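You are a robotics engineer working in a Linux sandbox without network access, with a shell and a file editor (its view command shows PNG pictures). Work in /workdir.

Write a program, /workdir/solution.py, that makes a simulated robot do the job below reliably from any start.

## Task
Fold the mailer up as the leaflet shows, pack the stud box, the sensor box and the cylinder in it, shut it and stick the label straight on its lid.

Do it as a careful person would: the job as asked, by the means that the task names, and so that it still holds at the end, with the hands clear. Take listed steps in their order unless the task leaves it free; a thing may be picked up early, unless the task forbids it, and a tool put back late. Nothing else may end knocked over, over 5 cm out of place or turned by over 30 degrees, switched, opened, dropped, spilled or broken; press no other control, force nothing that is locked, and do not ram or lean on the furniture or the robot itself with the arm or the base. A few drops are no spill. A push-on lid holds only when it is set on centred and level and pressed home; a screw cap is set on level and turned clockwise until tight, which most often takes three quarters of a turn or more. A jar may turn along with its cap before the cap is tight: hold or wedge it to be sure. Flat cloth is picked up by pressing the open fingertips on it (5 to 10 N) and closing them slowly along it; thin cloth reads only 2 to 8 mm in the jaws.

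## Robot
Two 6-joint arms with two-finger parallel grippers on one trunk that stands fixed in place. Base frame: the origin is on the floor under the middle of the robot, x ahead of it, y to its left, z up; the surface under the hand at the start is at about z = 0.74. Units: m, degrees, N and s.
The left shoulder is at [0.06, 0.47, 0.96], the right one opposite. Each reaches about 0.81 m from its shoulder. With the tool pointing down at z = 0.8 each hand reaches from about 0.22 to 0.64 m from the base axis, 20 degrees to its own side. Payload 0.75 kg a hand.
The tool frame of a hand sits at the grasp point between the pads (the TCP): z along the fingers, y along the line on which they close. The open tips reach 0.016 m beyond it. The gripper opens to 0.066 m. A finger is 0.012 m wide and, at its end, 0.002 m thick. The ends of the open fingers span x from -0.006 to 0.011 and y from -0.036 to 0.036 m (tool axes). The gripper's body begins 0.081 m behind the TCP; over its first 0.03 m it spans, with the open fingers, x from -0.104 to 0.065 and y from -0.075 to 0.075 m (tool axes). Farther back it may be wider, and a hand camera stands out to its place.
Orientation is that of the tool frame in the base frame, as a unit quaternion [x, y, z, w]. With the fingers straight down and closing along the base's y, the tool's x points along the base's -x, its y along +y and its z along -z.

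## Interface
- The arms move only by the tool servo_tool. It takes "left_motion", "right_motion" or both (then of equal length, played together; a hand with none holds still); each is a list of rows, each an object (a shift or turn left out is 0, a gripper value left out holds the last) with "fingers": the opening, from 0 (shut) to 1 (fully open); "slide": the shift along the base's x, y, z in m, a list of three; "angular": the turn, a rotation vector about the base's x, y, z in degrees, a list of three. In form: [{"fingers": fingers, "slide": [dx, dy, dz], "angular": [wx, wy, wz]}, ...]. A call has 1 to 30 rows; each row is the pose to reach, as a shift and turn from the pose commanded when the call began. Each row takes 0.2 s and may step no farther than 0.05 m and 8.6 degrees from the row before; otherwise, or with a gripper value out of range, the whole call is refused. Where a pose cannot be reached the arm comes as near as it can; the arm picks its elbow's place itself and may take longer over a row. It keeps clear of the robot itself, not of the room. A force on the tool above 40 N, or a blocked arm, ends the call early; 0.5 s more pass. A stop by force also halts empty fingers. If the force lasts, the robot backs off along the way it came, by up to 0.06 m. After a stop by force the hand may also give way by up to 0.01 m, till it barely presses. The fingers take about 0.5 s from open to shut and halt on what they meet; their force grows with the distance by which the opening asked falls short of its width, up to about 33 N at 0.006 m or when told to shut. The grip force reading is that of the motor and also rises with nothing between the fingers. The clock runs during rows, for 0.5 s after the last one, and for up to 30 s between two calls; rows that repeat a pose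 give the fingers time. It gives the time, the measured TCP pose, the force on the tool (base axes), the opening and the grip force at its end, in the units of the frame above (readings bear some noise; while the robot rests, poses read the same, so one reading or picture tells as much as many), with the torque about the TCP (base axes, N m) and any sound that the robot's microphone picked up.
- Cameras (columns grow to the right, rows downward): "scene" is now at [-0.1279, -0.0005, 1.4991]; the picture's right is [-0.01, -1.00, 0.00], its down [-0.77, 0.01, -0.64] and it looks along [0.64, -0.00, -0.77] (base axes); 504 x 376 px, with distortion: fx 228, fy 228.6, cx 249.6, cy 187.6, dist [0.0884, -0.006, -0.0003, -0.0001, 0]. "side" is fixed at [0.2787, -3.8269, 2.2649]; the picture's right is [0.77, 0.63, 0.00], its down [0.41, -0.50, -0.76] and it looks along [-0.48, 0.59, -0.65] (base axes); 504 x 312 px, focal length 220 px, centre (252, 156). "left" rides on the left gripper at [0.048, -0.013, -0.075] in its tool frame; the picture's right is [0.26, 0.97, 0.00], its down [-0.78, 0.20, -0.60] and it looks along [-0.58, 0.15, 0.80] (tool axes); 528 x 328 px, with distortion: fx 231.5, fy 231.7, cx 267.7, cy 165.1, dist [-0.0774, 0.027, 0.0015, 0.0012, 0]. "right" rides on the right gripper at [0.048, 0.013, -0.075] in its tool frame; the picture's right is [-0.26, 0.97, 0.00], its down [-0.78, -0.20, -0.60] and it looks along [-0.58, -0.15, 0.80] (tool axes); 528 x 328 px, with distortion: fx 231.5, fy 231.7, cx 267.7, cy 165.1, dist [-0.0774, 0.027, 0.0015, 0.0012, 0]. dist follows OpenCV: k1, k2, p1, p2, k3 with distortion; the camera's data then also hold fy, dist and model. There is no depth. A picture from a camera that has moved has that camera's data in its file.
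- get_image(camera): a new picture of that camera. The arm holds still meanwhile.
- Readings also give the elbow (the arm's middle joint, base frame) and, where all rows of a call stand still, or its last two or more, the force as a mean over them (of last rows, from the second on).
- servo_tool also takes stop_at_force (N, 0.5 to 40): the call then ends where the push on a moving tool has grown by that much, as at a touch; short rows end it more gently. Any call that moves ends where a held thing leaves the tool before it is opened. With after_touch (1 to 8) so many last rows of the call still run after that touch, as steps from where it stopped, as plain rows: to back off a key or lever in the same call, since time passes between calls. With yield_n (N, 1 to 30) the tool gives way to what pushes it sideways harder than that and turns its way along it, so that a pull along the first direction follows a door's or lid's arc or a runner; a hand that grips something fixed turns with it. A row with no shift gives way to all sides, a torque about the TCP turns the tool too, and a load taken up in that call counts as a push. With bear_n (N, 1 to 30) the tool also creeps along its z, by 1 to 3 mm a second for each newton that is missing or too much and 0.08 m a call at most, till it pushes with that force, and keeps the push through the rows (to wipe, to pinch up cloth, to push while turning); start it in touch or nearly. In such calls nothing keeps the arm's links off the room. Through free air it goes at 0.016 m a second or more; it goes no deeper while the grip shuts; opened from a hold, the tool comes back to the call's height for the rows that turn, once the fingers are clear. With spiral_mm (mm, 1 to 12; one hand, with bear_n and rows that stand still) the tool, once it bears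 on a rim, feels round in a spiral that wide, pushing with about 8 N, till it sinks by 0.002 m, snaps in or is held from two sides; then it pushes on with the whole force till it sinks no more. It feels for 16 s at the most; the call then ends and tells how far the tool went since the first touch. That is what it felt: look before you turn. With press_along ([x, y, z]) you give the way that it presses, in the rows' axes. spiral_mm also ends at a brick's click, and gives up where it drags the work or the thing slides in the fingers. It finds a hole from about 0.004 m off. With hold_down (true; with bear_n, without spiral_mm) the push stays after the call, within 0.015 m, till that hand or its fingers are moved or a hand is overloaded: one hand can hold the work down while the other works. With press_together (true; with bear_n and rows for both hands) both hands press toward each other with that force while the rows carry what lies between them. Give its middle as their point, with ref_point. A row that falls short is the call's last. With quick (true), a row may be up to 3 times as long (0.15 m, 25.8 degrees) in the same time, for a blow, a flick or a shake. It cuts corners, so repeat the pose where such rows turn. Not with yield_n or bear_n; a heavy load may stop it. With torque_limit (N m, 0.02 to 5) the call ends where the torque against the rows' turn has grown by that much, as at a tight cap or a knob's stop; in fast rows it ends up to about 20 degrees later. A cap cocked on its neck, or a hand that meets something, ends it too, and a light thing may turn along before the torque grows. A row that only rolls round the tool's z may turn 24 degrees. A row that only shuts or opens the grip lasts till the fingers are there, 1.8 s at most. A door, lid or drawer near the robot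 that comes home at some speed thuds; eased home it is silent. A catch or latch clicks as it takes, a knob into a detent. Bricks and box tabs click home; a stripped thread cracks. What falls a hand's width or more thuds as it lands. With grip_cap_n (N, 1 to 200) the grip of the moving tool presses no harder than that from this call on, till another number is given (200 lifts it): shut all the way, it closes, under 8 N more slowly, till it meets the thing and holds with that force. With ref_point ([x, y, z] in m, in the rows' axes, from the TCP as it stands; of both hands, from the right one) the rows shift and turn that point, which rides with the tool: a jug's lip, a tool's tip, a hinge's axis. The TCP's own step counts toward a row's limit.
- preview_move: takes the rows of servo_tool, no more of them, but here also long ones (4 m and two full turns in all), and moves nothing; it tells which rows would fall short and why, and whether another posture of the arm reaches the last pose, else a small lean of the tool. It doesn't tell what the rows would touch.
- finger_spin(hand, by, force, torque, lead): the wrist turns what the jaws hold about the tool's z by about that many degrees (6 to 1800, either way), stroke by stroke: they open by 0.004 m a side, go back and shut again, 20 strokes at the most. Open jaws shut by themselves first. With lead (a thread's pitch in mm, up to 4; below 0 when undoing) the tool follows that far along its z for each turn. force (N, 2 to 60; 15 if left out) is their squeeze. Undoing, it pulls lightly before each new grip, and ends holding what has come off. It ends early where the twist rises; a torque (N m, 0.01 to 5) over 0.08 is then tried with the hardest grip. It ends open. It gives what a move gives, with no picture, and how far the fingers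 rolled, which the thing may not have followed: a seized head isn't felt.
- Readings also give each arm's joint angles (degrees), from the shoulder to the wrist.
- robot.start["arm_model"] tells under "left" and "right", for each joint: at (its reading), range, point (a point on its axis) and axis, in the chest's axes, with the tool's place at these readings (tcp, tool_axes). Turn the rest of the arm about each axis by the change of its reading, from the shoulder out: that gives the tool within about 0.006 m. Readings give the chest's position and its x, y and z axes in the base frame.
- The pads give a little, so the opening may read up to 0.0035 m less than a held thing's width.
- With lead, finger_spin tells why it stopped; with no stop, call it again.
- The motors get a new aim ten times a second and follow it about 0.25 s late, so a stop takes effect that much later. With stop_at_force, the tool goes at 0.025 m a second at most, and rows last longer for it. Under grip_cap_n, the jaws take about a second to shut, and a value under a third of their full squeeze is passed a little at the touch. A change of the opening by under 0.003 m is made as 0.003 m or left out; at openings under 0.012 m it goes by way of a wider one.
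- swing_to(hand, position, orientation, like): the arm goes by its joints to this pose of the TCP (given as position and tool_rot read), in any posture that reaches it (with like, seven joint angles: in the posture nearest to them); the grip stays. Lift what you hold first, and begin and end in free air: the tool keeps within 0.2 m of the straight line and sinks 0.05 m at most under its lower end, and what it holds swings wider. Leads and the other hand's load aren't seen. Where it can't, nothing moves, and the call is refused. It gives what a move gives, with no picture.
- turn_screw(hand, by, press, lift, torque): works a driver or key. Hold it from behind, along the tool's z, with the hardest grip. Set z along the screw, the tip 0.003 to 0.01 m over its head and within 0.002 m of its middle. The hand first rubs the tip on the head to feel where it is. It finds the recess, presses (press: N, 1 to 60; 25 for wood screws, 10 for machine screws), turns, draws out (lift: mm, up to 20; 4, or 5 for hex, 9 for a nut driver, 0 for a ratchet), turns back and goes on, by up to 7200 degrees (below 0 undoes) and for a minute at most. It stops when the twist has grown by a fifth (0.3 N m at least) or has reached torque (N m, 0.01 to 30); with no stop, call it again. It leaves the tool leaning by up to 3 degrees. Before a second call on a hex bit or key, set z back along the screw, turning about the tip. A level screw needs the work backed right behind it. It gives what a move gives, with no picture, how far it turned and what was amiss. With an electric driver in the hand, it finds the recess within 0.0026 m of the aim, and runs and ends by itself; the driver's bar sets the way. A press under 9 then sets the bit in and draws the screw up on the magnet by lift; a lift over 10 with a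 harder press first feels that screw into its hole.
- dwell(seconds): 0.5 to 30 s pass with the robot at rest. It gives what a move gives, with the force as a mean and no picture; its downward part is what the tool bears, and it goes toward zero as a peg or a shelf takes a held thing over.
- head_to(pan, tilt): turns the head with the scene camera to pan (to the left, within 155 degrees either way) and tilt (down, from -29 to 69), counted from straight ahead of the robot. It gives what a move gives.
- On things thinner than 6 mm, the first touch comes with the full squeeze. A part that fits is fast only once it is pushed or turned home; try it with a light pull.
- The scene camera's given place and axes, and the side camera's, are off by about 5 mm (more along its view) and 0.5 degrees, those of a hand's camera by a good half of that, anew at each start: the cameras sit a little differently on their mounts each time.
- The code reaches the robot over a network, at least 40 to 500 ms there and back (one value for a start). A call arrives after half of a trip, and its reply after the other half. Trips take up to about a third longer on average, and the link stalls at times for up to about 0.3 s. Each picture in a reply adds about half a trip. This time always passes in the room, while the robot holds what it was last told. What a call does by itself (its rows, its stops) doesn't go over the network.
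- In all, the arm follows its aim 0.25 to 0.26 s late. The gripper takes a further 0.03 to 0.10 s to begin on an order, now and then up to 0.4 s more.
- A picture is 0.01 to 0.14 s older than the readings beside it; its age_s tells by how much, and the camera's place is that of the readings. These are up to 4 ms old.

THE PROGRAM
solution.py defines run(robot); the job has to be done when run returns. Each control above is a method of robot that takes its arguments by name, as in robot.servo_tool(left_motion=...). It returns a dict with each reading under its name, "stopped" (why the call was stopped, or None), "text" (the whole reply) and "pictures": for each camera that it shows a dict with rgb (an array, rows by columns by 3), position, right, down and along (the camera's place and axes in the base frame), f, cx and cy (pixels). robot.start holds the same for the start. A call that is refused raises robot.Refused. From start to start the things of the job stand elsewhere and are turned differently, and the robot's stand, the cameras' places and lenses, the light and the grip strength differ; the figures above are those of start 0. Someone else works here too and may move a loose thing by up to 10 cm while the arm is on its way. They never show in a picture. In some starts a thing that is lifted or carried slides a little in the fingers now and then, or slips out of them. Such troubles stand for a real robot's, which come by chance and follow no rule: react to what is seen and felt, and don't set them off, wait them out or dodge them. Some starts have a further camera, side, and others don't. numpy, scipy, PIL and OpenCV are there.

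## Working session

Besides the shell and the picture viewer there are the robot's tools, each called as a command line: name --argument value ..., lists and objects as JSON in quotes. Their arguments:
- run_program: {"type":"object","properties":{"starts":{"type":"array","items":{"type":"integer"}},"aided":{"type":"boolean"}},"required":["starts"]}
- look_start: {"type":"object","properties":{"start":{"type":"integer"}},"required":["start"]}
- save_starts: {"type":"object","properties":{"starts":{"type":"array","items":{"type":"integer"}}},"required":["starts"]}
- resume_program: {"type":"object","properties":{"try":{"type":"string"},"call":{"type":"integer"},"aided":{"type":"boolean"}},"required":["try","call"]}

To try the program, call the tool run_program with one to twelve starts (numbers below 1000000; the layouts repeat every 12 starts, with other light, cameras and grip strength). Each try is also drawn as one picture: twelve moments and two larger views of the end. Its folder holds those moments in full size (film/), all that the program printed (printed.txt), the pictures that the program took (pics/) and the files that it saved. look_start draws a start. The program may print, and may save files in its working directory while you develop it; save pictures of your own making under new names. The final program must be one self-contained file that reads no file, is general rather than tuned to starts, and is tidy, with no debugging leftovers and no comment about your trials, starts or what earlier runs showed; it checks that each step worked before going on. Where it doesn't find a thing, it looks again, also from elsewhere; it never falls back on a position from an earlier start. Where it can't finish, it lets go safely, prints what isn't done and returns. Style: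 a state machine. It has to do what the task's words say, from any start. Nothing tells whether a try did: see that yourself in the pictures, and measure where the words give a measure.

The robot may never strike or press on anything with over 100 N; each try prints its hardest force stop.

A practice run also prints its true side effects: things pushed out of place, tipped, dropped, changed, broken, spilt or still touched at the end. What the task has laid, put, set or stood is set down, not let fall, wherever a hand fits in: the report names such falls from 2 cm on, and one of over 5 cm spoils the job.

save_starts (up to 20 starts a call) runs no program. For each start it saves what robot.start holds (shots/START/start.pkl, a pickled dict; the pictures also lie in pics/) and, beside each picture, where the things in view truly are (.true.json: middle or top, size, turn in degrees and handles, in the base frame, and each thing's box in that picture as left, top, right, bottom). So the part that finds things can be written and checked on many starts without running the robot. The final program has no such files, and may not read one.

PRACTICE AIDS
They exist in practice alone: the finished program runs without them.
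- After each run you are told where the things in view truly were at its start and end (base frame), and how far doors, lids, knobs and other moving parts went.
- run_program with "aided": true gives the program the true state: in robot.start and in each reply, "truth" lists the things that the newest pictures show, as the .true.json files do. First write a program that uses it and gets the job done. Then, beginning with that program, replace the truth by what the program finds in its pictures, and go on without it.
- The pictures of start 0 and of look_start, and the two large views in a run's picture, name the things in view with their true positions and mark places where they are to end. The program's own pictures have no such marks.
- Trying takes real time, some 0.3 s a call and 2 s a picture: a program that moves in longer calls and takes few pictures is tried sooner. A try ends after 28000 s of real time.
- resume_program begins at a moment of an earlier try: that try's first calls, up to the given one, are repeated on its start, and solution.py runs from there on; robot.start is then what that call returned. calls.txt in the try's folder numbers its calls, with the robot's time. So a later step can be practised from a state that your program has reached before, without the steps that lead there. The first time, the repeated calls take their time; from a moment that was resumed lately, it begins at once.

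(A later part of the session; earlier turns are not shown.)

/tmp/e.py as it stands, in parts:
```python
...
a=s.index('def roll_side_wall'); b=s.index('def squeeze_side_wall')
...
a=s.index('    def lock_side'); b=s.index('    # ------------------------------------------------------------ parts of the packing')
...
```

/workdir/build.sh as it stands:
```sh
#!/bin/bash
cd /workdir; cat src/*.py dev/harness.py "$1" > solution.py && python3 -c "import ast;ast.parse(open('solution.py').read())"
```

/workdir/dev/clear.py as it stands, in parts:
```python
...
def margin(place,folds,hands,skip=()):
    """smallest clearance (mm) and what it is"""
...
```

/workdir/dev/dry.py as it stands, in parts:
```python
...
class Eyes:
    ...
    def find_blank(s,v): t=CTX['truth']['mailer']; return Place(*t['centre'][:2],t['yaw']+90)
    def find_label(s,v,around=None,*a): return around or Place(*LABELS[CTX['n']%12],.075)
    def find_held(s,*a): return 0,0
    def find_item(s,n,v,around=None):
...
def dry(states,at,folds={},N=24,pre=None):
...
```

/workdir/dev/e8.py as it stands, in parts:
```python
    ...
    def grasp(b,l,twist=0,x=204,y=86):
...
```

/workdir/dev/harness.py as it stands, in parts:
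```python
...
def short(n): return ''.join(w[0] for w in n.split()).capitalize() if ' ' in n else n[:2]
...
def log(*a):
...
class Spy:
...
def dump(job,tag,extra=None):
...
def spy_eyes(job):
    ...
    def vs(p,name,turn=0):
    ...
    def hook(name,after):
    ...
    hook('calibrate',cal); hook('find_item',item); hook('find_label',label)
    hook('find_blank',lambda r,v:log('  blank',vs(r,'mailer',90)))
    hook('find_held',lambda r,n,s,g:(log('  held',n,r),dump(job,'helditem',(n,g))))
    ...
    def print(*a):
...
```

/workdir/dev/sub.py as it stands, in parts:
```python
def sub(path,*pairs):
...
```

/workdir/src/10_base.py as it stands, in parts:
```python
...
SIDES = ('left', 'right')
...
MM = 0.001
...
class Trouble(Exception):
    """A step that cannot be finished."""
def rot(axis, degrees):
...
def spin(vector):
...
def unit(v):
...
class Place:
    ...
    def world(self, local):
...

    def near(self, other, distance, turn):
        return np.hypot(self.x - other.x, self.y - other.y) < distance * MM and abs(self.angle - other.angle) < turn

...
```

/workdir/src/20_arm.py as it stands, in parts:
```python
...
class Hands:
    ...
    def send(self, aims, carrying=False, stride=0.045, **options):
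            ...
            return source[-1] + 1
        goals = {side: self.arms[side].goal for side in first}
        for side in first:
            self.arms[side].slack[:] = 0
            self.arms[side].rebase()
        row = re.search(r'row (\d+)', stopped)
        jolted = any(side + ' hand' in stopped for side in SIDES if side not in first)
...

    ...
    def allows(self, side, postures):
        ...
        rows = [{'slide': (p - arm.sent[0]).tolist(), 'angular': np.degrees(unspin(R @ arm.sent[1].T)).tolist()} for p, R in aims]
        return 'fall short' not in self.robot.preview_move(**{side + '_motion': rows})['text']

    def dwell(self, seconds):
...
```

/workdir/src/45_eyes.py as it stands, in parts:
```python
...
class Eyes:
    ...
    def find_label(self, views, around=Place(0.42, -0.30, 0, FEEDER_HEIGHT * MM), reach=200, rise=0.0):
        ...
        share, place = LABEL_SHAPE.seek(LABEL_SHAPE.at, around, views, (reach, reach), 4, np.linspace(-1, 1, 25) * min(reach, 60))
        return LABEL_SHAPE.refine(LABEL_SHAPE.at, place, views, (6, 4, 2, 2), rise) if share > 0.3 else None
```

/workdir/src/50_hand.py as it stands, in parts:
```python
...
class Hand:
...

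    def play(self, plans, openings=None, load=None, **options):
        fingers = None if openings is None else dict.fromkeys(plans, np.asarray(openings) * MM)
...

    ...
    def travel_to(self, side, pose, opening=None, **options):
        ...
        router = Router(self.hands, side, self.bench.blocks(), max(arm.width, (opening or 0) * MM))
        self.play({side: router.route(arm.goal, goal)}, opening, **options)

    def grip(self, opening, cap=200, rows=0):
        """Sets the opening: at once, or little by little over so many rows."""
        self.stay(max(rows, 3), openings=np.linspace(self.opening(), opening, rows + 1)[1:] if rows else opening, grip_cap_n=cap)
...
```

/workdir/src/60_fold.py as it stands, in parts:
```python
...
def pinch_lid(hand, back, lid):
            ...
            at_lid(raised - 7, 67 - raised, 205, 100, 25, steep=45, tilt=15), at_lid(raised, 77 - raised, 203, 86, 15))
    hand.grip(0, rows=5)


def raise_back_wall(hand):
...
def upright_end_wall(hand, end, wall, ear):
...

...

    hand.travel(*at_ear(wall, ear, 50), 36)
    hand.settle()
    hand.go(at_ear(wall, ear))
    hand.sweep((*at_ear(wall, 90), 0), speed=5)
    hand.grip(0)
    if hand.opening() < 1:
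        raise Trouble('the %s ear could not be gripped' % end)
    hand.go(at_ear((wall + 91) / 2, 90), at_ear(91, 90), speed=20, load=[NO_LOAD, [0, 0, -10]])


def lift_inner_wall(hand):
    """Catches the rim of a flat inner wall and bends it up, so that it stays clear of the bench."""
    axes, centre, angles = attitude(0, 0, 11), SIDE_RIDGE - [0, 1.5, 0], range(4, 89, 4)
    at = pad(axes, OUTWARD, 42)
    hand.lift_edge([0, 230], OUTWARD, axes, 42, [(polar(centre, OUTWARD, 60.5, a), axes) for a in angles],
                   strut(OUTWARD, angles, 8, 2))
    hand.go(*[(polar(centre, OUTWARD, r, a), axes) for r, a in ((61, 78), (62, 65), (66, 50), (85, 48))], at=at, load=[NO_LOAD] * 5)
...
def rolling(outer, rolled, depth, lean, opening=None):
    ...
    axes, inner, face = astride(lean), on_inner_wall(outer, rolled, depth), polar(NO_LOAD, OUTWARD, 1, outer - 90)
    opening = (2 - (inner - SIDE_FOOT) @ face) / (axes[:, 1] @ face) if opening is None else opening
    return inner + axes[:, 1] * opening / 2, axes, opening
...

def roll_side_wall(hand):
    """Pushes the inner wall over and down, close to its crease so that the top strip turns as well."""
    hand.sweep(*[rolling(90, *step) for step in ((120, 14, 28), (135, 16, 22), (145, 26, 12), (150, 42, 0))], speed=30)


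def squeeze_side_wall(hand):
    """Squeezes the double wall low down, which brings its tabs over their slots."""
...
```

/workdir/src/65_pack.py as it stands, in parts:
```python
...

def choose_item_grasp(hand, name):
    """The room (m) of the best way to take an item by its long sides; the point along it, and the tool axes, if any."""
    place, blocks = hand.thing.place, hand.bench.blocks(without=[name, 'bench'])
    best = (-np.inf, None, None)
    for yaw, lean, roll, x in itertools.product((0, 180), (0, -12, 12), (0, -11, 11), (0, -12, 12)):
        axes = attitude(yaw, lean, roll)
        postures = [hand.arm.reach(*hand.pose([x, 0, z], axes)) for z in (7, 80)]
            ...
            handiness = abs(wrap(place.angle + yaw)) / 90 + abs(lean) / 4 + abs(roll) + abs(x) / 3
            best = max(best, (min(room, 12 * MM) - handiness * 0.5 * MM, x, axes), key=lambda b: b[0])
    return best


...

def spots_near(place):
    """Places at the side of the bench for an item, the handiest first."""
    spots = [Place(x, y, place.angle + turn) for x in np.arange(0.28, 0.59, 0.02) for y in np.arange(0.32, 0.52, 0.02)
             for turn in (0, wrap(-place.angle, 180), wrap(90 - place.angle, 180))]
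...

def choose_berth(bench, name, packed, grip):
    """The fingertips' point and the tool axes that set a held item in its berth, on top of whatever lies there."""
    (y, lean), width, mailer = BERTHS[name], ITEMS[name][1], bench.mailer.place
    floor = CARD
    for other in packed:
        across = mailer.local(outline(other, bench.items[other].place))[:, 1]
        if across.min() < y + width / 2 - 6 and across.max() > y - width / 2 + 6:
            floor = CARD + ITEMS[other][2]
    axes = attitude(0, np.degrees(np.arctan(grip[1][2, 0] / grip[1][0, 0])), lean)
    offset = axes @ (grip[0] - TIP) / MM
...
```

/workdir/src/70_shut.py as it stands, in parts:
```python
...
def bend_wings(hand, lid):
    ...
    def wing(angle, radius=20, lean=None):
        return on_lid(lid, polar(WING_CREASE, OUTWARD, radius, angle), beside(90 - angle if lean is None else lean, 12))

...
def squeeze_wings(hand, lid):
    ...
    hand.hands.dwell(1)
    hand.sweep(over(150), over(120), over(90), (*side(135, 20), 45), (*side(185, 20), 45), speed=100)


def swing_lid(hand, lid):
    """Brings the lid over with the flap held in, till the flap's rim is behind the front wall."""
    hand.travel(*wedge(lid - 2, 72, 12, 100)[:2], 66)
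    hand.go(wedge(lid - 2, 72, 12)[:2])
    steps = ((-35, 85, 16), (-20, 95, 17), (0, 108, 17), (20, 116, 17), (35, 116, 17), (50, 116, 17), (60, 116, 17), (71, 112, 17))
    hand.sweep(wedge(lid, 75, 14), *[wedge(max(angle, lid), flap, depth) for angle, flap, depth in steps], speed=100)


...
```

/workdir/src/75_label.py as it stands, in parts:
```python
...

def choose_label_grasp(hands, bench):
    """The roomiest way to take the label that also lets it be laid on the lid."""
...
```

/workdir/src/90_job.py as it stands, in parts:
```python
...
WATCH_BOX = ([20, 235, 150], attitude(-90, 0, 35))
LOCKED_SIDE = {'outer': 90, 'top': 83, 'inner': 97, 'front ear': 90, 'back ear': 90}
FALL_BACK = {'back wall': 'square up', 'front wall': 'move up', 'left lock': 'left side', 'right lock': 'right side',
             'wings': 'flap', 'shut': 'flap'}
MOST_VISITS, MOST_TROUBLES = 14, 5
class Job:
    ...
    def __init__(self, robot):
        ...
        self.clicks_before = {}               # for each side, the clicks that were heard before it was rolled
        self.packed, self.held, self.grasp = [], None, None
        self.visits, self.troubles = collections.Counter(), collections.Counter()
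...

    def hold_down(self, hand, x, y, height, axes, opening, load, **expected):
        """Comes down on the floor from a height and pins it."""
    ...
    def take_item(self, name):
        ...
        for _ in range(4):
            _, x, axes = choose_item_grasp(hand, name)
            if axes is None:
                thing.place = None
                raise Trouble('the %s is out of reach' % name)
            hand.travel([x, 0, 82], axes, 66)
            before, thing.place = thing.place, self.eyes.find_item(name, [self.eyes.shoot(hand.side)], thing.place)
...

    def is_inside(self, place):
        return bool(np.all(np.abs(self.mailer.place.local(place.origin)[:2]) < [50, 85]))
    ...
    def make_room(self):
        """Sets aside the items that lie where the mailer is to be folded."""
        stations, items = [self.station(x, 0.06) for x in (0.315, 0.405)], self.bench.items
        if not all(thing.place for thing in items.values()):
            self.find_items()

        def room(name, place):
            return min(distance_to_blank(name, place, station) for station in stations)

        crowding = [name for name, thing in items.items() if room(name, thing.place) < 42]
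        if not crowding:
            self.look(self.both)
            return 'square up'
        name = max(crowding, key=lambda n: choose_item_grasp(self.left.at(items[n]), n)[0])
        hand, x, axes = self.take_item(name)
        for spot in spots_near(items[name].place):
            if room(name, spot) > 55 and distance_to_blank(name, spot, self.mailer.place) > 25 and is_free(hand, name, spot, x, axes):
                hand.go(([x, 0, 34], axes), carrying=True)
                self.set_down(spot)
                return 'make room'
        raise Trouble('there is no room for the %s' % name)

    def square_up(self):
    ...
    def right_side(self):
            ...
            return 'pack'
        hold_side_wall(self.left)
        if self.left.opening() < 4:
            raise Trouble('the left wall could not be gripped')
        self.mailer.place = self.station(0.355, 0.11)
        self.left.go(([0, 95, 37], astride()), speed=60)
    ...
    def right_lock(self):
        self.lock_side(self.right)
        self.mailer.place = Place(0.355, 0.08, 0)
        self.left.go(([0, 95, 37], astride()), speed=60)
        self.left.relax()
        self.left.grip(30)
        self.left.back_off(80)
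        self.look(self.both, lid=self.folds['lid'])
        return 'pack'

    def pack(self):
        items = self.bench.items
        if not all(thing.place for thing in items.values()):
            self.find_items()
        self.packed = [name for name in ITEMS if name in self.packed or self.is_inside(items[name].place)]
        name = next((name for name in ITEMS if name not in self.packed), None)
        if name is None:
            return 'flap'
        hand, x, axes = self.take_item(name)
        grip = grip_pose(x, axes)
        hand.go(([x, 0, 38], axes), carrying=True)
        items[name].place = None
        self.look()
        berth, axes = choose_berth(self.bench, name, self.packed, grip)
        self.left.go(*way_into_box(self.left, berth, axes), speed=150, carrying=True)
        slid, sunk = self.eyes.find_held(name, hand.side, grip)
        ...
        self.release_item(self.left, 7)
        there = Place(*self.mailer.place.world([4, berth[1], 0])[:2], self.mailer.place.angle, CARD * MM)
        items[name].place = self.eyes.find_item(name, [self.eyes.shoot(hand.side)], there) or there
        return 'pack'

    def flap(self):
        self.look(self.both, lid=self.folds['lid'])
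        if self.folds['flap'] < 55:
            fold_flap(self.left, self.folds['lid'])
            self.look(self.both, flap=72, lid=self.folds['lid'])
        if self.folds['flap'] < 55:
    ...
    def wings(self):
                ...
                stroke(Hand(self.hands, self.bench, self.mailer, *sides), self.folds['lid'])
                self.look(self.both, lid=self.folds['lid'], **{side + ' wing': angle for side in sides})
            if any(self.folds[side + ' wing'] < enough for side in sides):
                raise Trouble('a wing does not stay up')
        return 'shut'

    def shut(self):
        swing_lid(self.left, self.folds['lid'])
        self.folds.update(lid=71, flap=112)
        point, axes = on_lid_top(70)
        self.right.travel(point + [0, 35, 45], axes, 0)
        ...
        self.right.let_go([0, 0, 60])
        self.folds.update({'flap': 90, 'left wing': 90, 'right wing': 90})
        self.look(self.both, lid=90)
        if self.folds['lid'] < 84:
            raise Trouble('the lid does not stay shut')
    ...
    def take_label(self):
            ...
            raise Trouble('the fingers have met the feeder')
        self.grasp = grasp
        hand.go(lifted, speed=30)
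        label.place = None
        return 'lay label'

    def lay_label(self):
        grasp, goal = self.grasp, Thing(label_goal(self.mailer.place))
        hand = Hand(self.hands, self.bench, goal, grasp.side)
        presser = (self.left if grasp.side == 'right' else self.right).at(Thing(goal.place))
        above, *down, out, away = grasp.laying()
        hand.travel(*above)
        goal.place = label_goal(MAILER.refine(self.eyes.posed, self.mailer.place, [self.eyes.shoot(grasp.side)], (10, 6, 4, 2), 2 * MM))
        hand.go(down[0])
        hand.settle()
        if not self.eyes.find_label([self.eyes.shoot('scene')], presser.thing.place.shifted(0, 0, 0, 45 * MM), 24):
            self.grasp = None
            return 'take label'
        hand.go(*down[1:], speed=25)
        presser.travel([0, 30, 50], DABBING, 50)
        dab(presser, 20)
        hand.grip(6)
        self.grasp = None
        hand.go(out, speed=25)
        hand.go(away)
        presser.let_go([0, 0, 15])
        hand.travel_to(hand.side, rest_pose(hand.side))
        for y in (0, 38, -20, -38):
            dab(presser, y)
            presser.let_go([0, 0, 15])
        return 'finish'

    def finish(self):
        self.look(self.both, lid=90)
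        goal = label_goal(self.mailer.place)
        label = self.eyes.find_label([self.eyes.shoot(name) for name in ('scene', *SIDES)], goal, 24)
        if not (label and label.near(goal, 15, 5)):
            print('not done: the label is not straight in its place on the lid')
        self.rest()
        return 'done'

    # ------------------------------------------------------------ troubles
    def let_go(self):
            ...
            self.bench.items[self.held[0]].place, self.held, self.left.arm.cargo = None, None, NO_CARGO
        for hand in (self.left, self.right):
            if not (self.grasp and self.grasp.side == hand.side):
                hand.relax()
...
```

View /workdir/pics/a.png

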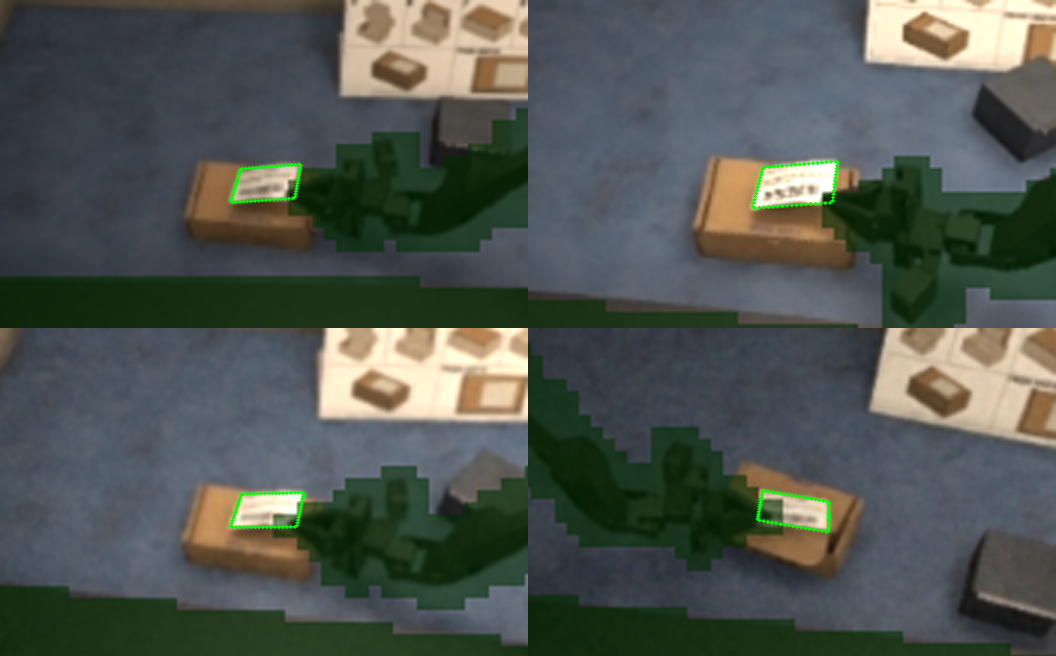

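```bash
cd /workdir
python3 - <<'E'
import sys; sys.path.insert(0,'dev')
from sub import sub
sub('src/20_arm.py',
"""        goals = {side: self.arms[side].goal for side in first}
        for side in first:
            self.arms[side].slack[:] = 0
            self.arms[side].rebase()
""","""        wanted = {side: copy.copy(arm) for side, arm in self.arms.items()}
        for side in SIDES if self.reply['stopped'] else first:
            self.arms[side].slack = np.zeros(6)
            self.arms[side].rebase()
""",
"""            for side in first:
                self.arms[side].goal = goals[side]
            return""","""            for side, arm in self.arms.items():
                arm.goal, arm.load, arm.slack = wanted[side].goal, wanted[side].load, wanted[side].slack
                for aim in aims:
                    aim.setdefault(side, (*wanted[side].sent, np.nan))
            return""",
"""        return 'fall short' not in self.robot.preview_move(**{side + '_motion': rows})['text']
""","""        short = re.search(r'fall short: row ([\\d, ]+)', self.robot.preview_move(**{side + '_motion': rows})['text'])
        return not short or max(map(int, re.findall(r'\\d+', short[1]))) <= len(rows) - len(postures)
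""")
sub('src/50_hand.py',
"""        self.play({side: router.route(arm.goal, goal)}, opening, **options)
""","""        self.play({side: router.route(arm.goal, goal)}, opening, **options)
        if np.linalg.norm(arm.miss()) > 7 * MM:
            self.hands.settle([side], 3 * MM)
""",
"""    def play(self, plans, openings""","""    def lag(self):
        \"\"\"How far (mm) the fingertips are from where they are meant to be.\"\"\"
        return np.linalg.norm(self.arm.miss()) / MM

    def play(self, plans, openings""")
sub('src/60_fold.py',"opening = (2 - (inner","opening = (4.5 - (inner")
sub('src/70_shut.py',
"beside(90 - angle if lean is None else lean, 12))","beside(90 - angle if lean is None else lean, 75 + lid))",
"""    hand.sweep(over(150), over(120), over(90), (*side(135, 20), 45), (*side(185, 20), 45), speed=100)
""","""    hand.grip(66, rows=5)
    hand.go(side(58, 29), side(185, 29), speed=100)
""",
"""def swing_lid(hand, lid):
    \"\"\"Brings the lid over with the flap held in, till the flap's rim is behind the front wall.\"\"\"
    hand.travel(*wedge(lid - 2, 72, 12, 100)[:2], 66)
    hand.go(wedge(lid - 2, 72, 12)[:2])
    steps = ((-35, 85, 16), (-20, 95, 17), (0, 108, 17), (20, 116, 17), (35, 116, 17), (50, 116, 17), (60, 116, 17), (71, 112, 17))
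    hand.sweep(wedge(lid, 75, 14), *[wedge(max(angle, lid), flap, depth) for angle, flap, depth in steps], speed=100)
""","""def swing_lid(hand, lid, flap):
    \"\"\"Brings the lid over with the flap held in, till the flap's rim is behind the front wall.\"\"\"
    hand.travel(*wedge(lid - 2, flap, 12, 100)[:2], 66)
    hand.go(wedge(lid - 2, flap, 12)[:2])
    steps = ((-35, 85, 16), (-20, 95, 17), (0, 108, 18), (20, 118, 20))
    hand.sweep(wedge(lid, 75, 14), *[wedge(max(angle, min(lid, 45)), *rest) for angle, *rest in steps], speed=100)
    for held in (122, 131):
        hand.sweep(wedge(45, held, 20), wedge(54, held, 20), wedge(63, held - 2, 19), wedge(71, 112, 17), speed=80)
        if hand.lag() < 11:
            return
    hand.sweep(wedge(45, 112, 17))
    raise Trouble('the flap does not go in')
""")
sub('src/65_pack.py',
"""def choose_item_grasp(hand, name):
    \"\"\"The room (m) of the best way to take an item by its long sides; the point along it, and the tool axes, if any.\"\"\"
    place, blocks = hand.thing.place, hand.bench.blocks(without=[name, 'bench'])
    best = (-np.inf, None, None)
    for yaw, lean, roll, x in itertools.product((0, 180), (0, -12, 12), (0, -11, 11), (0, -12, 12)):
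""","""def item_grasps(hand, name):
    \"\"\"The ways to take an item by its long sides, the roomiest first: room (m), point along the item and tool axes.\"\"\"
    place, blocks, grasps = hand.thing.place, hand.bench.blocks(without=[name, 'bench']), []
    for yaw, lean, roll, x in itertools.product((0, 180), (0, -12, 12, -24, 24), (0, -11, 11), (0, -12, 12)):
""",
"""            best = max(best, (min(room, 12 * MM) - handiness * 0.5 * MM, x, axes), key=lambda b: b[0])
    return best
""","""            grasps.append((min(room, 12 * MM) - handiness * 0.5 * MM, x, axes))
    return sorted(grasps, key=lambda grasp: -grasp[0])


def choose_item_grasp(hand, name):
    \"\"\"The point and tool axes of the roomiest way to take an item that the robot allows with some margin.\"\"\"
    for _, x, axes in item_grasps(hand, name)[:20]:
        poses = [hand.pose([x, 0, z], axes) for z in (82, 45, 7)]
        postures = [hand.arm.reach(p + [-6 * MM, 3 * MM, 0], R) for p, R in poses]
        if all(q is not None for q in postures) and hand.hands.allows(hand.side, postures):
            return x, axes
    hand.thing.place = None
    raise Trouble('the %s is out of reach' % name)
""",
"""def spots_near(""","""def slant(grip):
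    \"\"\"The angle by which the wrist leans toward the lid when a gripped item lies level in the box.\"\"\"
    return np.degrees(np.arctan(grip[1][2, 0] / grip[1][0, 0]))


def spots_near(""",
"np.arange(0.28, 0.59, 0.02)","np.arange(0.30, 0.59, 0.02)",
"attitude(0, np.degrees(np.arctan(grip[1][2, 0] / grip[1][0, 0])), lean)","attitude(0, slant(grip), lean)")
sub('src/45_eyes.py',
"""        return LABEL_SHAPE.refine(LABEL_SHAPE.at, place, views, (6, 4, 2, 2), rise) if share > 0.3 else None
""","""        found = share > (0.55 if reach > 30 else 0.4)
        return LABEL_SHAPE.refine(LABEL_SHAPE.at, place, views, (6, 4, 2, 2), rise) if found else None

    def find_held_label(self, views, around, grip):
        \"\"\"Seeks the label as it droops from fingers at a point over a place. Gives the place under it, or None.\"\"\"
        level = unit(grip * [1, 1, 0])

        def frames(place, droop=17, roll=0):
            turn = spin(np.radians(droop) * np.cross(level, [0, 0, 1]) + np.radians(roll) * level)
            return (place.R @ turn)[None], place.world(grip - turn @ (grip * [1, 1, 0]))[None]

        share, place = LABEL_SHAPE.seek(frames, around, views, (24, 24), 4, np.arange(-24, 25, 2))
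        x = LABEL_SHAPE.fit(lambda x: frames(place.shifted(*x[:4]), *x[4:]), np.array([0, 0, 0, 0, 17.0, 0]),
                            [0.01, 0.01, 5, 0.002, 4, 4], views, (8, 6, 4, 2))[0]
        return place.shifted(*x[:3]) if share > 0.3 else None
""")
sub('src/75_label.py',
"""def choose_label_grasp(""","""def aim_off(goal, found):
    \"\"\"The place to aim for, so that a label that lies at `found` when aimed at the goal comes onto the goal.\"\"\"
    turn = goal.angle - found.angle
    return goal.shifted(*(rot('z', turn) @ (goal.origin - found.origin))[:2], turn)


def choose_label_grasp(""")
sub('src/90_job.py',
"""LOCKED_SIDE =""","""PACKING = Place(0.355, 0.08, 0)               # where both hands reach the box best
LOCKED_SIDE =""",
"""    def hold_down(self""","""    def hold_box(self):
        hold_side_wall(self.left)
        if self.left.opening() < 4:
            raise Trouble('the left wall could not be gripped')

    def put_box(self):
        \"\"\"Draws the box by its held left wall to where it is packed, and lets go.\"\"\"
        self.mailer.place = PACKING
        self.left.go(([0, 95, 37], astride()), speed=60)
        self.left.relax()
        self.left.grip(30)
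        self.left.back_off(80)
        self.look(self.both, lid=self.folds['lid'])

    def look_at_box(self):
        \"\"\"Looks at the open box from both sides, and brings it back if it has strayed.\"\"\"
        self.look(self.both, lid=self.folds['lid'])
        if self.folds['lid'] < 0 and not self.mailer.place.near(PACKING, 28, 9):
            self.hold_box()
            self.put_box()

    def hold_down(self""",
"""            roll_side_wall(hand)
            squeeze_side_wall(hand)
""","""            roll_side_wall(hand)
            if hand.lag() > 22:
                leave_side_wall(hand)
                raise Trouble('the %s wall does not roll over' % hand.side)
            squeeze_side_wall(hand)
""",
"""            _, x, axes = choose_item_grasp(hand, name)
            if axes is None:
                thing.place = None
                raise Trouble('the %s is out of reach' % name)
""","""            x, axes = choose_item_grasp(hand, name)
""",
"""    def is_inside(self""","""    def room_for(self, name, place):
        \"\"\"How far (mm) an item at a place is from where the mailer is folded.\"\"\"
        return min(distance_to_blank(name, place, self.station(x, 0.06)) for x in (0.315, 0.405))

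    def set_aside(self, hand):
        \"\"\"Sets the item that has just been gripped on the nearest handy spot at the side of the bench.\"\"\"
        name, place, x, axes = self.held
        for spot in spots_near(place):
            if (self.room_for(name, spot) > 55 and distance_to_blank(name, spot, self.mailer.place) > 25
                    and is_free(hand, name, spot, x, axes)):
                hand.go(([x, 0, 34], axes), carrying=True)
                return self.set_down(spot)
        raise Trouble('there is no room for the %s' % name)

    def is_inside(self""",
"""        stations, items = [self.station(x, 0.06) for x in (0.315, 0.405)], self.bench.items
        if not all(thing.place for thing in items.values()):
            self.find_items()

        def room(name, place):
            return min(distance_to_blank(name, place, station) for station in stations)

        crowding = [name for name, thing in items.items() if room(name, thing.place) < 42]
""","""        items = self.bench.items
        if not all(thing.place for thing in items.values()):
            self.find_items()
        crowding = [name for name, thing in items.items() if self.room_for(name, thing.place) < 42]
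""",
"""        name = max(crowding, key=lambda n: choose_item_grasp(self.left.at(items[n]), n)[0])
        hand, x, axes = self.take_item(name)
        for spot in spots_near(items[name].place):
            if room(name, spot) > 55 and distance_to_blank(name, spot, self.mailer.place) > 25 and is_free(hand, name, spot, x, axes):
                hand.go(([x, 0, 34], axes), carrying=True)
                self.set_down(spot)
                return 'make room'
        raise Trouble('there is no room for the %s' % name)
""","""        name = max(crowding, key=lambda n: [grasp[0] for grasp in item_grasps(self.left.at(items[n]), n)])
        self.set_aside(self.take_item(name)[0])
        return 'make room'
""",
"""        hold_side_wall(self.left)
        if self.left.opening() < 4:
            raise Trouble('the left wall could not be gripped')
        self.mailer.place = self.station""","""        self.hold_box()
        self.mailer.place = self.station""",
"""        self.mailer.place = Place(0.355, 0.08, 0)
        self.left.go(([0, 95, 37], astride()), speed=60)
        self.left.relax()
        self.left.grip(30)
        self.left.back_off(80)
        self.look(self.both, lid=self.folds['lid'])
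        return 'pack'
""","""        self.put_box()
        return 'pack'
""",
"""        hand, x, axes = self.take_item(name)
        grip = grip_pose(x, axes)
""","""        if not self.mailer.place.near(PACKING, 28, 9):
            self.look_at_box()
        hand, x, axes = self.take_item(name)
        grip = grip_pose(x, axes)
        if not -15 < slant(grip) < 5:
            self.set_aside(hand)
            return 'pack'
""",
"""    def flap(self):
        self.look(self.both, lid=self.folds['lid'])
""","""    def flap(self):
        self.look_at_box()
        if self.folds['lid'] > 20:
            return 'shut'
""",
"""                self.look(self.both, lid=self.folds['lid'], **{side + ' wing': angle for side in sides})
            if any(self.folds[side + ' wing'] < enough for side in sides):
                raise Trouble('a wing does not stay up')
        return 'shut'
""","""                self.look(self.both, lid=self.folds['lid'], **{side + ' wing': angle for side in sides})
                if any(self.folds[side + ' wing'] < enough for side in sides):
                    raise Trouble('a wing does not stay up')
                return 'flap'
        return 'shut'
""",
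"""        swing_lid(self.left, self.folds['lid'])
        self.folds.update(lid=71, flap=112)
""","""        lid, flap = self.folds['lid'], self.folds['flap']
        self.folds.update(lid=lid, flap=flap)
        swing_lid(self.left, lid, flap)
        self.folds.update(lid=71, flap=112)
""",
"""        self.folds.update({'flap': 90, 'left wing': 90, 'right wing': 90})
        self.look(self.both, lid=90)
""","""        self.folds.update(SPRUNG_LID)
        self.look(self.both, lid=90, flap=90)
""",
"""FALL_BACK =""","""SPRUNG_LID = {'lid': 50, 'flap': 56, 'left wing': 92, 'right wing': 92}     # as it stands with its flap outside
FALL_BACK =""",
"""        hand.grip(0, rows=5)
        if hand.opening() > 1.5:""","""        hand.grip(0, rows=5)
        hand.grip(0)
        if hand.opening() > 1.5:""",
"""        goal.place = label_goal(MAILER.refine(self.eyes.posed, self.mailer.place, [self.eyes.shoot(grasp.side)], (10, 6, 4, 2), 2 * MM))
        hand.go(down[0])
        hand.settle()
        if not self.eyes.find_label([self.eyes.shoot('scene')], presser.thing.place.shifted(0, 0, 0, 45 * MM), 24):
            self.grasp = None
            return 'take label'
        hand.go(*down[1:], speed=25)
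""","""        hand.settle()
        self.look(presser)
        presser.thing.place = label_goal(self.mailer.place)
        if not presser.thing.place.near(goal.place, 10, 5):
            return 'lay label'
        views = [self.eyes.shoot(name) for name in ('scene', presser.side)]
        found = self.eyes.find_held_label(views, goal.place, MIRROR[hand.side] @ above[0])
        if not found:
            self.grasp = None
            raise Trouble('the label is not in the fingers')
        goal.place = aim_off(goal.place, found, presser.thing.place)
        hand.go(down[0])
        hand.settle()
        hand.go(*down[1:], speed=25)
""",
"'wings': 'flap', 'shut': 'flap'}","'wings': 'flap', 'shut': 'flap'}",
"""        for hand in (self.left, self.right):
            if not (self.grasp""","""        for hand in sorted((self.left, self.right), key=Hand.opening, reverse=True):
            if not (self.grasp""")
sub('src/75_label.py',
"""def aim_off(goal, found):
    \"\"\"The place to aim for, so that a label that lies at `found` when aimed at the goal comes onto the goal.\"\"\"
    turn = goal.angle - found.angle
    return goal.shifted(*(rot('z', turn) @ (goal.origin - found.origin))[:2], turn)
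""","""def aim_off(aim, found, goal):
    \"\"\"The place to aim for, so that a label that hangs over `found` at the present aim comes onto the goal.\"\"\"
    return Place(*goal.world(found.local(aim.origin))[:2], aim.angle + goal.angle - found.angle, goal.rise)
""")
E
grep -n "def shut" -A22 src/90_job.py; grep -n "def lay_label" -A48 src/90_job.py
```

```text
461:    def shut(self):
462-        lid, flap = self.folds['lid'], self.folds['flap']
463-        self.folds.update(lid=lid, flap=flap)
464-        swing_lid(self.left, lid, flap)
465-        self.folds.update(lid=71, flap=112)
466-        point, axes = on_lid_top(70)
467-        self.right.travel(point + [0, 35, 45], axes, 0)
468-        self.right.go((point, axes), speed=50)
469-        self.left.grip(self.left.opening() + 16)
470-        self.left.shift(-100 * self.left.axes()[:, 2] + [-10, 0, 15])
471-        self.right.go(*[on_lid_top(lid) for lid in (76, 82, 87, 91)], speed=30)
472-        self.right.press([0, 0, -10])
473-        self.right.let_go([0, 0, 60])
474-        self.folds.update(SPRUNG_LID)
475-        self.look(self.both, lid=90, flap=90)
476-        if self.folds['lid'] < 84:
477-            raise Trouble('the lid does not stay shut')
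478-        return 'take label'
479-
480-    def take_label(self):
481-        self.rest()
482-        self.find_label()
483-        grasp, label = choose_label_grasp(self.hands, self.bench), self.bench.label
503:    def lay_label(self):
504-        grasp, goal = self.grasp, Thing(label_goal(self.mailer.place))
505-        hand = Hand(self.hands, self.bench, goal, grasp.side)
506-        presser = (self.left if grasp.side == 'right' else self.right).at(Thing(goal.place))
507-        above, *down, out, away = grasp.laying()
508-        hand.travel(*above)
509-        hand.settle()
510-        self.look(presser)
511-        presser.thing.place = label_goal(self.mailer.place)
512-        if not presser.thing.place.near(goal.place, 10, 5):
513-            return 'lay label'
514-        views = [self.eyes.shoot(name) for name in ('scene', presser.side)]
515-        found = self.eyes.find_held_label(views, goal.place, MIRROR[hand.side] @ above[0])
516-        if not found:
517-            self.grasp = None
518-            raise Trouble('the label is not in the fingers')
519-        goal.place = aim_off(goal.place, found, presser.thing.place)
520-        hand.go(down[0])
521-        hand.settle()
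522-        hand.go(*down[1:], speed=25)
523-        presser.travel([0, 30, 50], DABBING, 50)
524-        dab(presser, 20)
525-        hand.grip(6)
526-        self.grasp = None
527-        hand.go(out, speed=25)
528-        hand.go(away)
529-        presser.let_go([0, 0, 15])
530-        hand.travel_to(hand.side, rest_pose(hand.side))
531-        for y in (0, 38, -20, -38):
532-            dab(presser, y)
533-            presser.let_go([0, 0, 15])
534-        return 'finish'
535-
536-    def finish(self):
537-        self.look(self.both, lid=90)
538-        goal = label_goal(self.mailer.place)
539-        label = self.eyes.find_label([self.eyes.shoot(name) for name in ('scene', *SIDES)], goal, 24)
540-        if not (label and label.near(goal, 15, 5)):
541-            print('not done: the label is not straight in its place on the lid')
542-        self.rest()
543-        return 'done'
544-
545-    # ------------------------------------------------------------ troubles
546-
547-    def let_go(self):
548-        """Sets down or lets go of what is held, but for the label, and draws the free hands back."""
549-        if self.held and self.left.opening() > 20:
550-            self.left.relax()
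551-            self.left.at(Thing(self.held[1])).travel([self.held[2], 0, 34], self.held[3])
```

```bash
cd /workdir && python3 - <<'E'
import sys; sys.path.insert(0,'dev')
from sub import sub
sub('src/10_base.py',"""    def near(self""","""    def relative(self, other):
        \"\"\"Another place as it lies in this one's frame.\"\"\"
        return Place(*self.local(other.origin)[:2] * MM, other.angle - self.angle, other.rise)

    def absolute(self, other):
        \"\"\"Where a place is that is given in this one's frame.\"\"\"
        return Place(*self.world(other.origin / MM)[:2], other.angle + self.angle, other.rise)

    def near(self""")
s=open('src/75_label.py').read(); a=s.index('def aim_off'); b=s.index('def choose_label_grasp'); open('src/75_label.py','w').write(s[:a]+s[b:])
sub('src/70_shut.py',
"""    \"\"\"Brings the lid over with the flap held in, till the flap's rim is behind the front wall.\"\"\"
""","""    \"\"\"Brings the lid over, with the flap held in.\"\"\"
""",
"""    for held in (122, 131):
""","""

def tuck_flap(hand):
    \"\"\"Lowers the lid till the flap's rim is behind the front wall; if the rim lands on that wall, bends it farther.\"\"\"
    for held in (122, 131):
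""")
sub('src/65_pack.py',
"""def choose_berth(bench, name, packed, grip):""","""def choose_berth(name, packed, grip):""",
"""    (y, lean), width, mailer = BERTHS[name], ITEMS[name][1], bench.mailer.place
    floor = CARD
    for other in packed:
        across = mailer.local(outline(other, bench.items[other].place))[:, 1]
""","""    (y, lean), width, floor = BERTHS[name], ITEMS[name][1], CARD
    for other, place in packed.items():
        across = outline(other, place)[:, 1] / MM
""")
s=open('src/90_job.py').read()
def between(a,b,new):
    global s
    i=s.index(a); j=s.index(b,i); s=s[:i]+new+s[j:]
between("    def look_at_box","    def hold_down",'''    def centre_box(self):
        if not self.mailer.place.near(PACKING, 28, 9):
            self.hold_box()
            self.put_box()

''')
between("    def pack(self)","        if not -15 < slant",'''    def pack(self):
        self.centre_box()
        items = self.bench.items
        for name, place in self.packed.items():
            items[name].place = self.mailer.place.absolute(place)
        if not all(thing.place for thing in items.values()):
            self.find_items()
        self.packed = {name: self.mailer.place.relative(thing.place) for name, thing in items.items()
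                       if name in self.packed or self.is_inside(thing.place)}
        name = next((name for name in ITEMS if name not in self.packed), None)
        if name is None:
            return 'flap'
        hand, x, axes = self.take_item(name)
        grip = grip_pose(x, axes)
''')
s=s.replace("choose_berth(self.bench, name,","choose_berth(name,").replace("self.packed, self.held, self.grasp = [], None, None","""self.packed = {}                      # for each item in the box, its place in the box's frame
        self.held = self.grasp = None""")
s=s.replace("""        there = Place(*self.mailer.place.world([4, berth[1], 0])[:2], self.mailer.place.angle, CARD * MM)
        items[name].place = self.eyes.find_item(name, [self.eyes.shoot(hand.side)], there) or there
""","""        there = self.mailer.place.absolute(Place(4 * MM, berth[1] * MM, 0, CARD * MM))
        self.packed[name] = self.mailer.place.relative(self.eyes.find_item(name, [self.eyes.shoot(hand.side)], there) or there)
""")
between("    def flap(self)","    def take_label",'''    def flap(self):
        self.look(self.both, lid=self.folds['lid'])
        if self.folds['lid'] > 20:
            return 'shut'
        self.centre_box()
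        if self.folds['flap'] < 55:
            fold_flap(self.left, self.folds['lid'])
            self.look(self.both, flap=72, lid=self.folds['lid'])
        if self.folds['flap'] < 55:
            raise Trouble('the flap does not stay bent')
        return 'wings'

    def wings(self):
        for stroke, angle, enough in ((bend_wings, 42, 22), (squeeze_wings, 93, 80)):
            sides = [side for side in SIDES if self.folds[side + ' wing'] < enough]
            if sides:
                stroke(Hand(self.hands, self.bench, self.mailer, *sides), self.folds['lid'])
                self.look(self.both, lid=self.folds['lid'], **{side + ' wing': angle for side in sides})
                self.centre_box()
            if any(self.folds[side + ' wing'] < enough for side in sides):
                raise Trouble('a wing does not stay up')
        return 'shut'

    def shut(self):
        if self.folds['lid'] < 64:
            swing_lid(self.left, self.folds['lid'], self.folds['flap'])
            self.folds.update(SPRUNG_LID)
            tuck_flap(self.left)
            self.folds.update(lid=71, flap=112)
        point, axes = on_lid_top(self.folds['lid'] - 1)
        self.right.travel(point + [0, 35, 45], axes, 0)
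        self.right.go((point, axes), speed=50)
        self.left.grip(self.left.opening() + 16)
        self.left.shift(-100 * self.left.axes()[:, 2] + [-10, 0, 15])
        self.right.go(*[on_lid_top(lid) for lid in np.linspace(self.folds['lid'], 91, 5)[1:]], speed=30)
        self.right.press([0, 0, -10])
        self.right.let_go([0, 0, 60])
        self.folds.update(SPRUNG_LID)
        self.look(self.both, lid=90, flap=90)
        if self.folds['lid'] < 84:
            raise Trouble('the lid does not stay shut')
        return 'take label'

''')
between("        self.grasp = grasp\n","    # ------------------------------------------------------------ troubles",'''        self.grasp = grasp
        hand.go(lifted, speed=30)
        label.place = None
        if self.eyes.find_label([self.eyes.shoot(grasp.side)], seen, 8):
            self.grasp = None
            raise Trouble('the label has not left the feeder')
        return 'lay label'

    def lay_label(self):
        if not self.grasp:
            return 'press label'
        aim, goal = Thing(label_goal(self.mailer.place)), Thing()
        hand = Hand(self.hands, self.bench, aim, self.grasp.side)
        presser = (self.left if hand.side == 'right' else self.right).at(goal)
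        above, *down, out, away = self.grasp.laying()
        hand.travel(*above)
        hand.settle()
        self.look(presser)
        goal.place = label_goal(self.mailer.place)
        if not goal.place.near(aim.place, 10, 5):
            return 'lay label'
        views = [self.eyes.shoot(name) for name in ('scene', presser.side)]
        hanging = self.eyes.find_held_label(views, aim.place, MIRROR[hand.side] @ above[0]) or aim.place
        aim.place = goal.place.absolute(hanging.relative(aim.place))
        hand.go(down[0])
        hand.settle()
        hand.go(*down[1:], speed=25)
        presser.travel([0, 30, 50], DABBING, 50)
        dab(presser, 20)
        hand.grip(6)
        self.grasp = None
        hand.go(out, speed=25)
        hand.go(away)
        presser.let_go([0, 0, 15], [0, 30, 60])
        return 'press label'

    def press_label(self):
        self.look(self.both, lid=90)
        goal = label_goal(self.mailer.place)
        label = self.eyes.find_label([self.eyes.shoot(name) for name in ('scene', *SIDES)], goal, 28)
        if not label:
            return 'take label'
        presser = self.left.at(Thing(label))
        presser.travel([0, 20, 50], DABBING, 50)
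        for y in (0, 20, 38, -20, -38):
            dab(presser, y)
            presser.let_go([0, 0, 15])
        return 'finish'

    def finish(self):
        self.look(self.both, lid=90)
        if self.folds['lid'] < 84:
            raise Trouble('the lid has come open')
        goal = label_goal(self.mailer.place)
        label = self.eyes.find_label([self.eyes.shoot(name) for name in ('scene', *SIDES)], goal, 28)
        if not (label and label.near(goal, 15, 5)):
            print('not done: the label is not straight in its place on the lid')
        self.rest()
        return 'done'

''')
s=s.replace("""        if self.folds['lid'] < 84:
            raise Trouble('the lid has come open')
""","""        if self.folds['lid'] < 84:
            print('not done: the lid has come open')
""")
open('src/90_job.py','w').write(s)
sub('dev/harness.py',"    hook('find_blank'","    hook('find_held_label',lambda r,v,a,g:(log('  heldlabel',spy.n,r and a.relative(r),vs(a,'label',90)),dump(job,'heldlabel',((a.x,a.y,a.angle,a.rise),g))))\n    hook('find_blank'")
sub('dev/dry.py',"    def find_held(s,*a)","    def find_held_label(s,v,a,g): return a\n    def find_held(s,*a)","def find_label(s,v,around=None,*a): return around or","def find_label(s,v,around=None,reach=0,*a): return None if reach==8 else around or")
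E
sed -n 70,200p dev/dry.py
```

```text
    print(states,'t=%.0f'%CTX['t'])
    for k,v in fails.items(): print('  FAIL',v,k)
    for k,v in WARN.items(): print('  ',*k,'n=%d min %.0f'%(len(v),min(v)))
ENDS=dict(back=72,lid=-48,front=78)
if __name__=='__main__':
    A=sys.argv[1:]
    if 'b' in A: dry(['back_wall'],lambda j:j.station(.315,.06))
    if 'f' in A: dry(['front_wall'],lambda j:j.station(.405,.06),dict(back=72,lid=-48))
    if 's' in A: dry(['right_ears','left_side','left_lock','right_side','right_lock'],lambda j:j.station(.405,.06),ENDS)
    BOX={**ENDS,'back':90,'front':90,**{s+' '+p:90 for s in SIDES for p in('outer','top','inner','front ear','back ear')}}
    if 'c' in A: dry(['flap','wings','shut','label'],lambda j:Place(.355,.08,0),BOX)
    if 'all' in A:
        Hands.settle=lambda *a,**k:None
        for n in map(int,A[1:]):
            job=make(n,np.random.default_rng(n),lambda j:Place(0,0,0)); job.mailer.place=None; state='survey'; P=[]
            while state!='done': P.append(state); state=job.step(state)
            print(n,len(P),'t=%.0f'%CTX['t'])
        for k,v in WARN.items():
            if min(v)<0: print('  ',*k,'n=%d min %.0f'%(len(v),min(v)))
```

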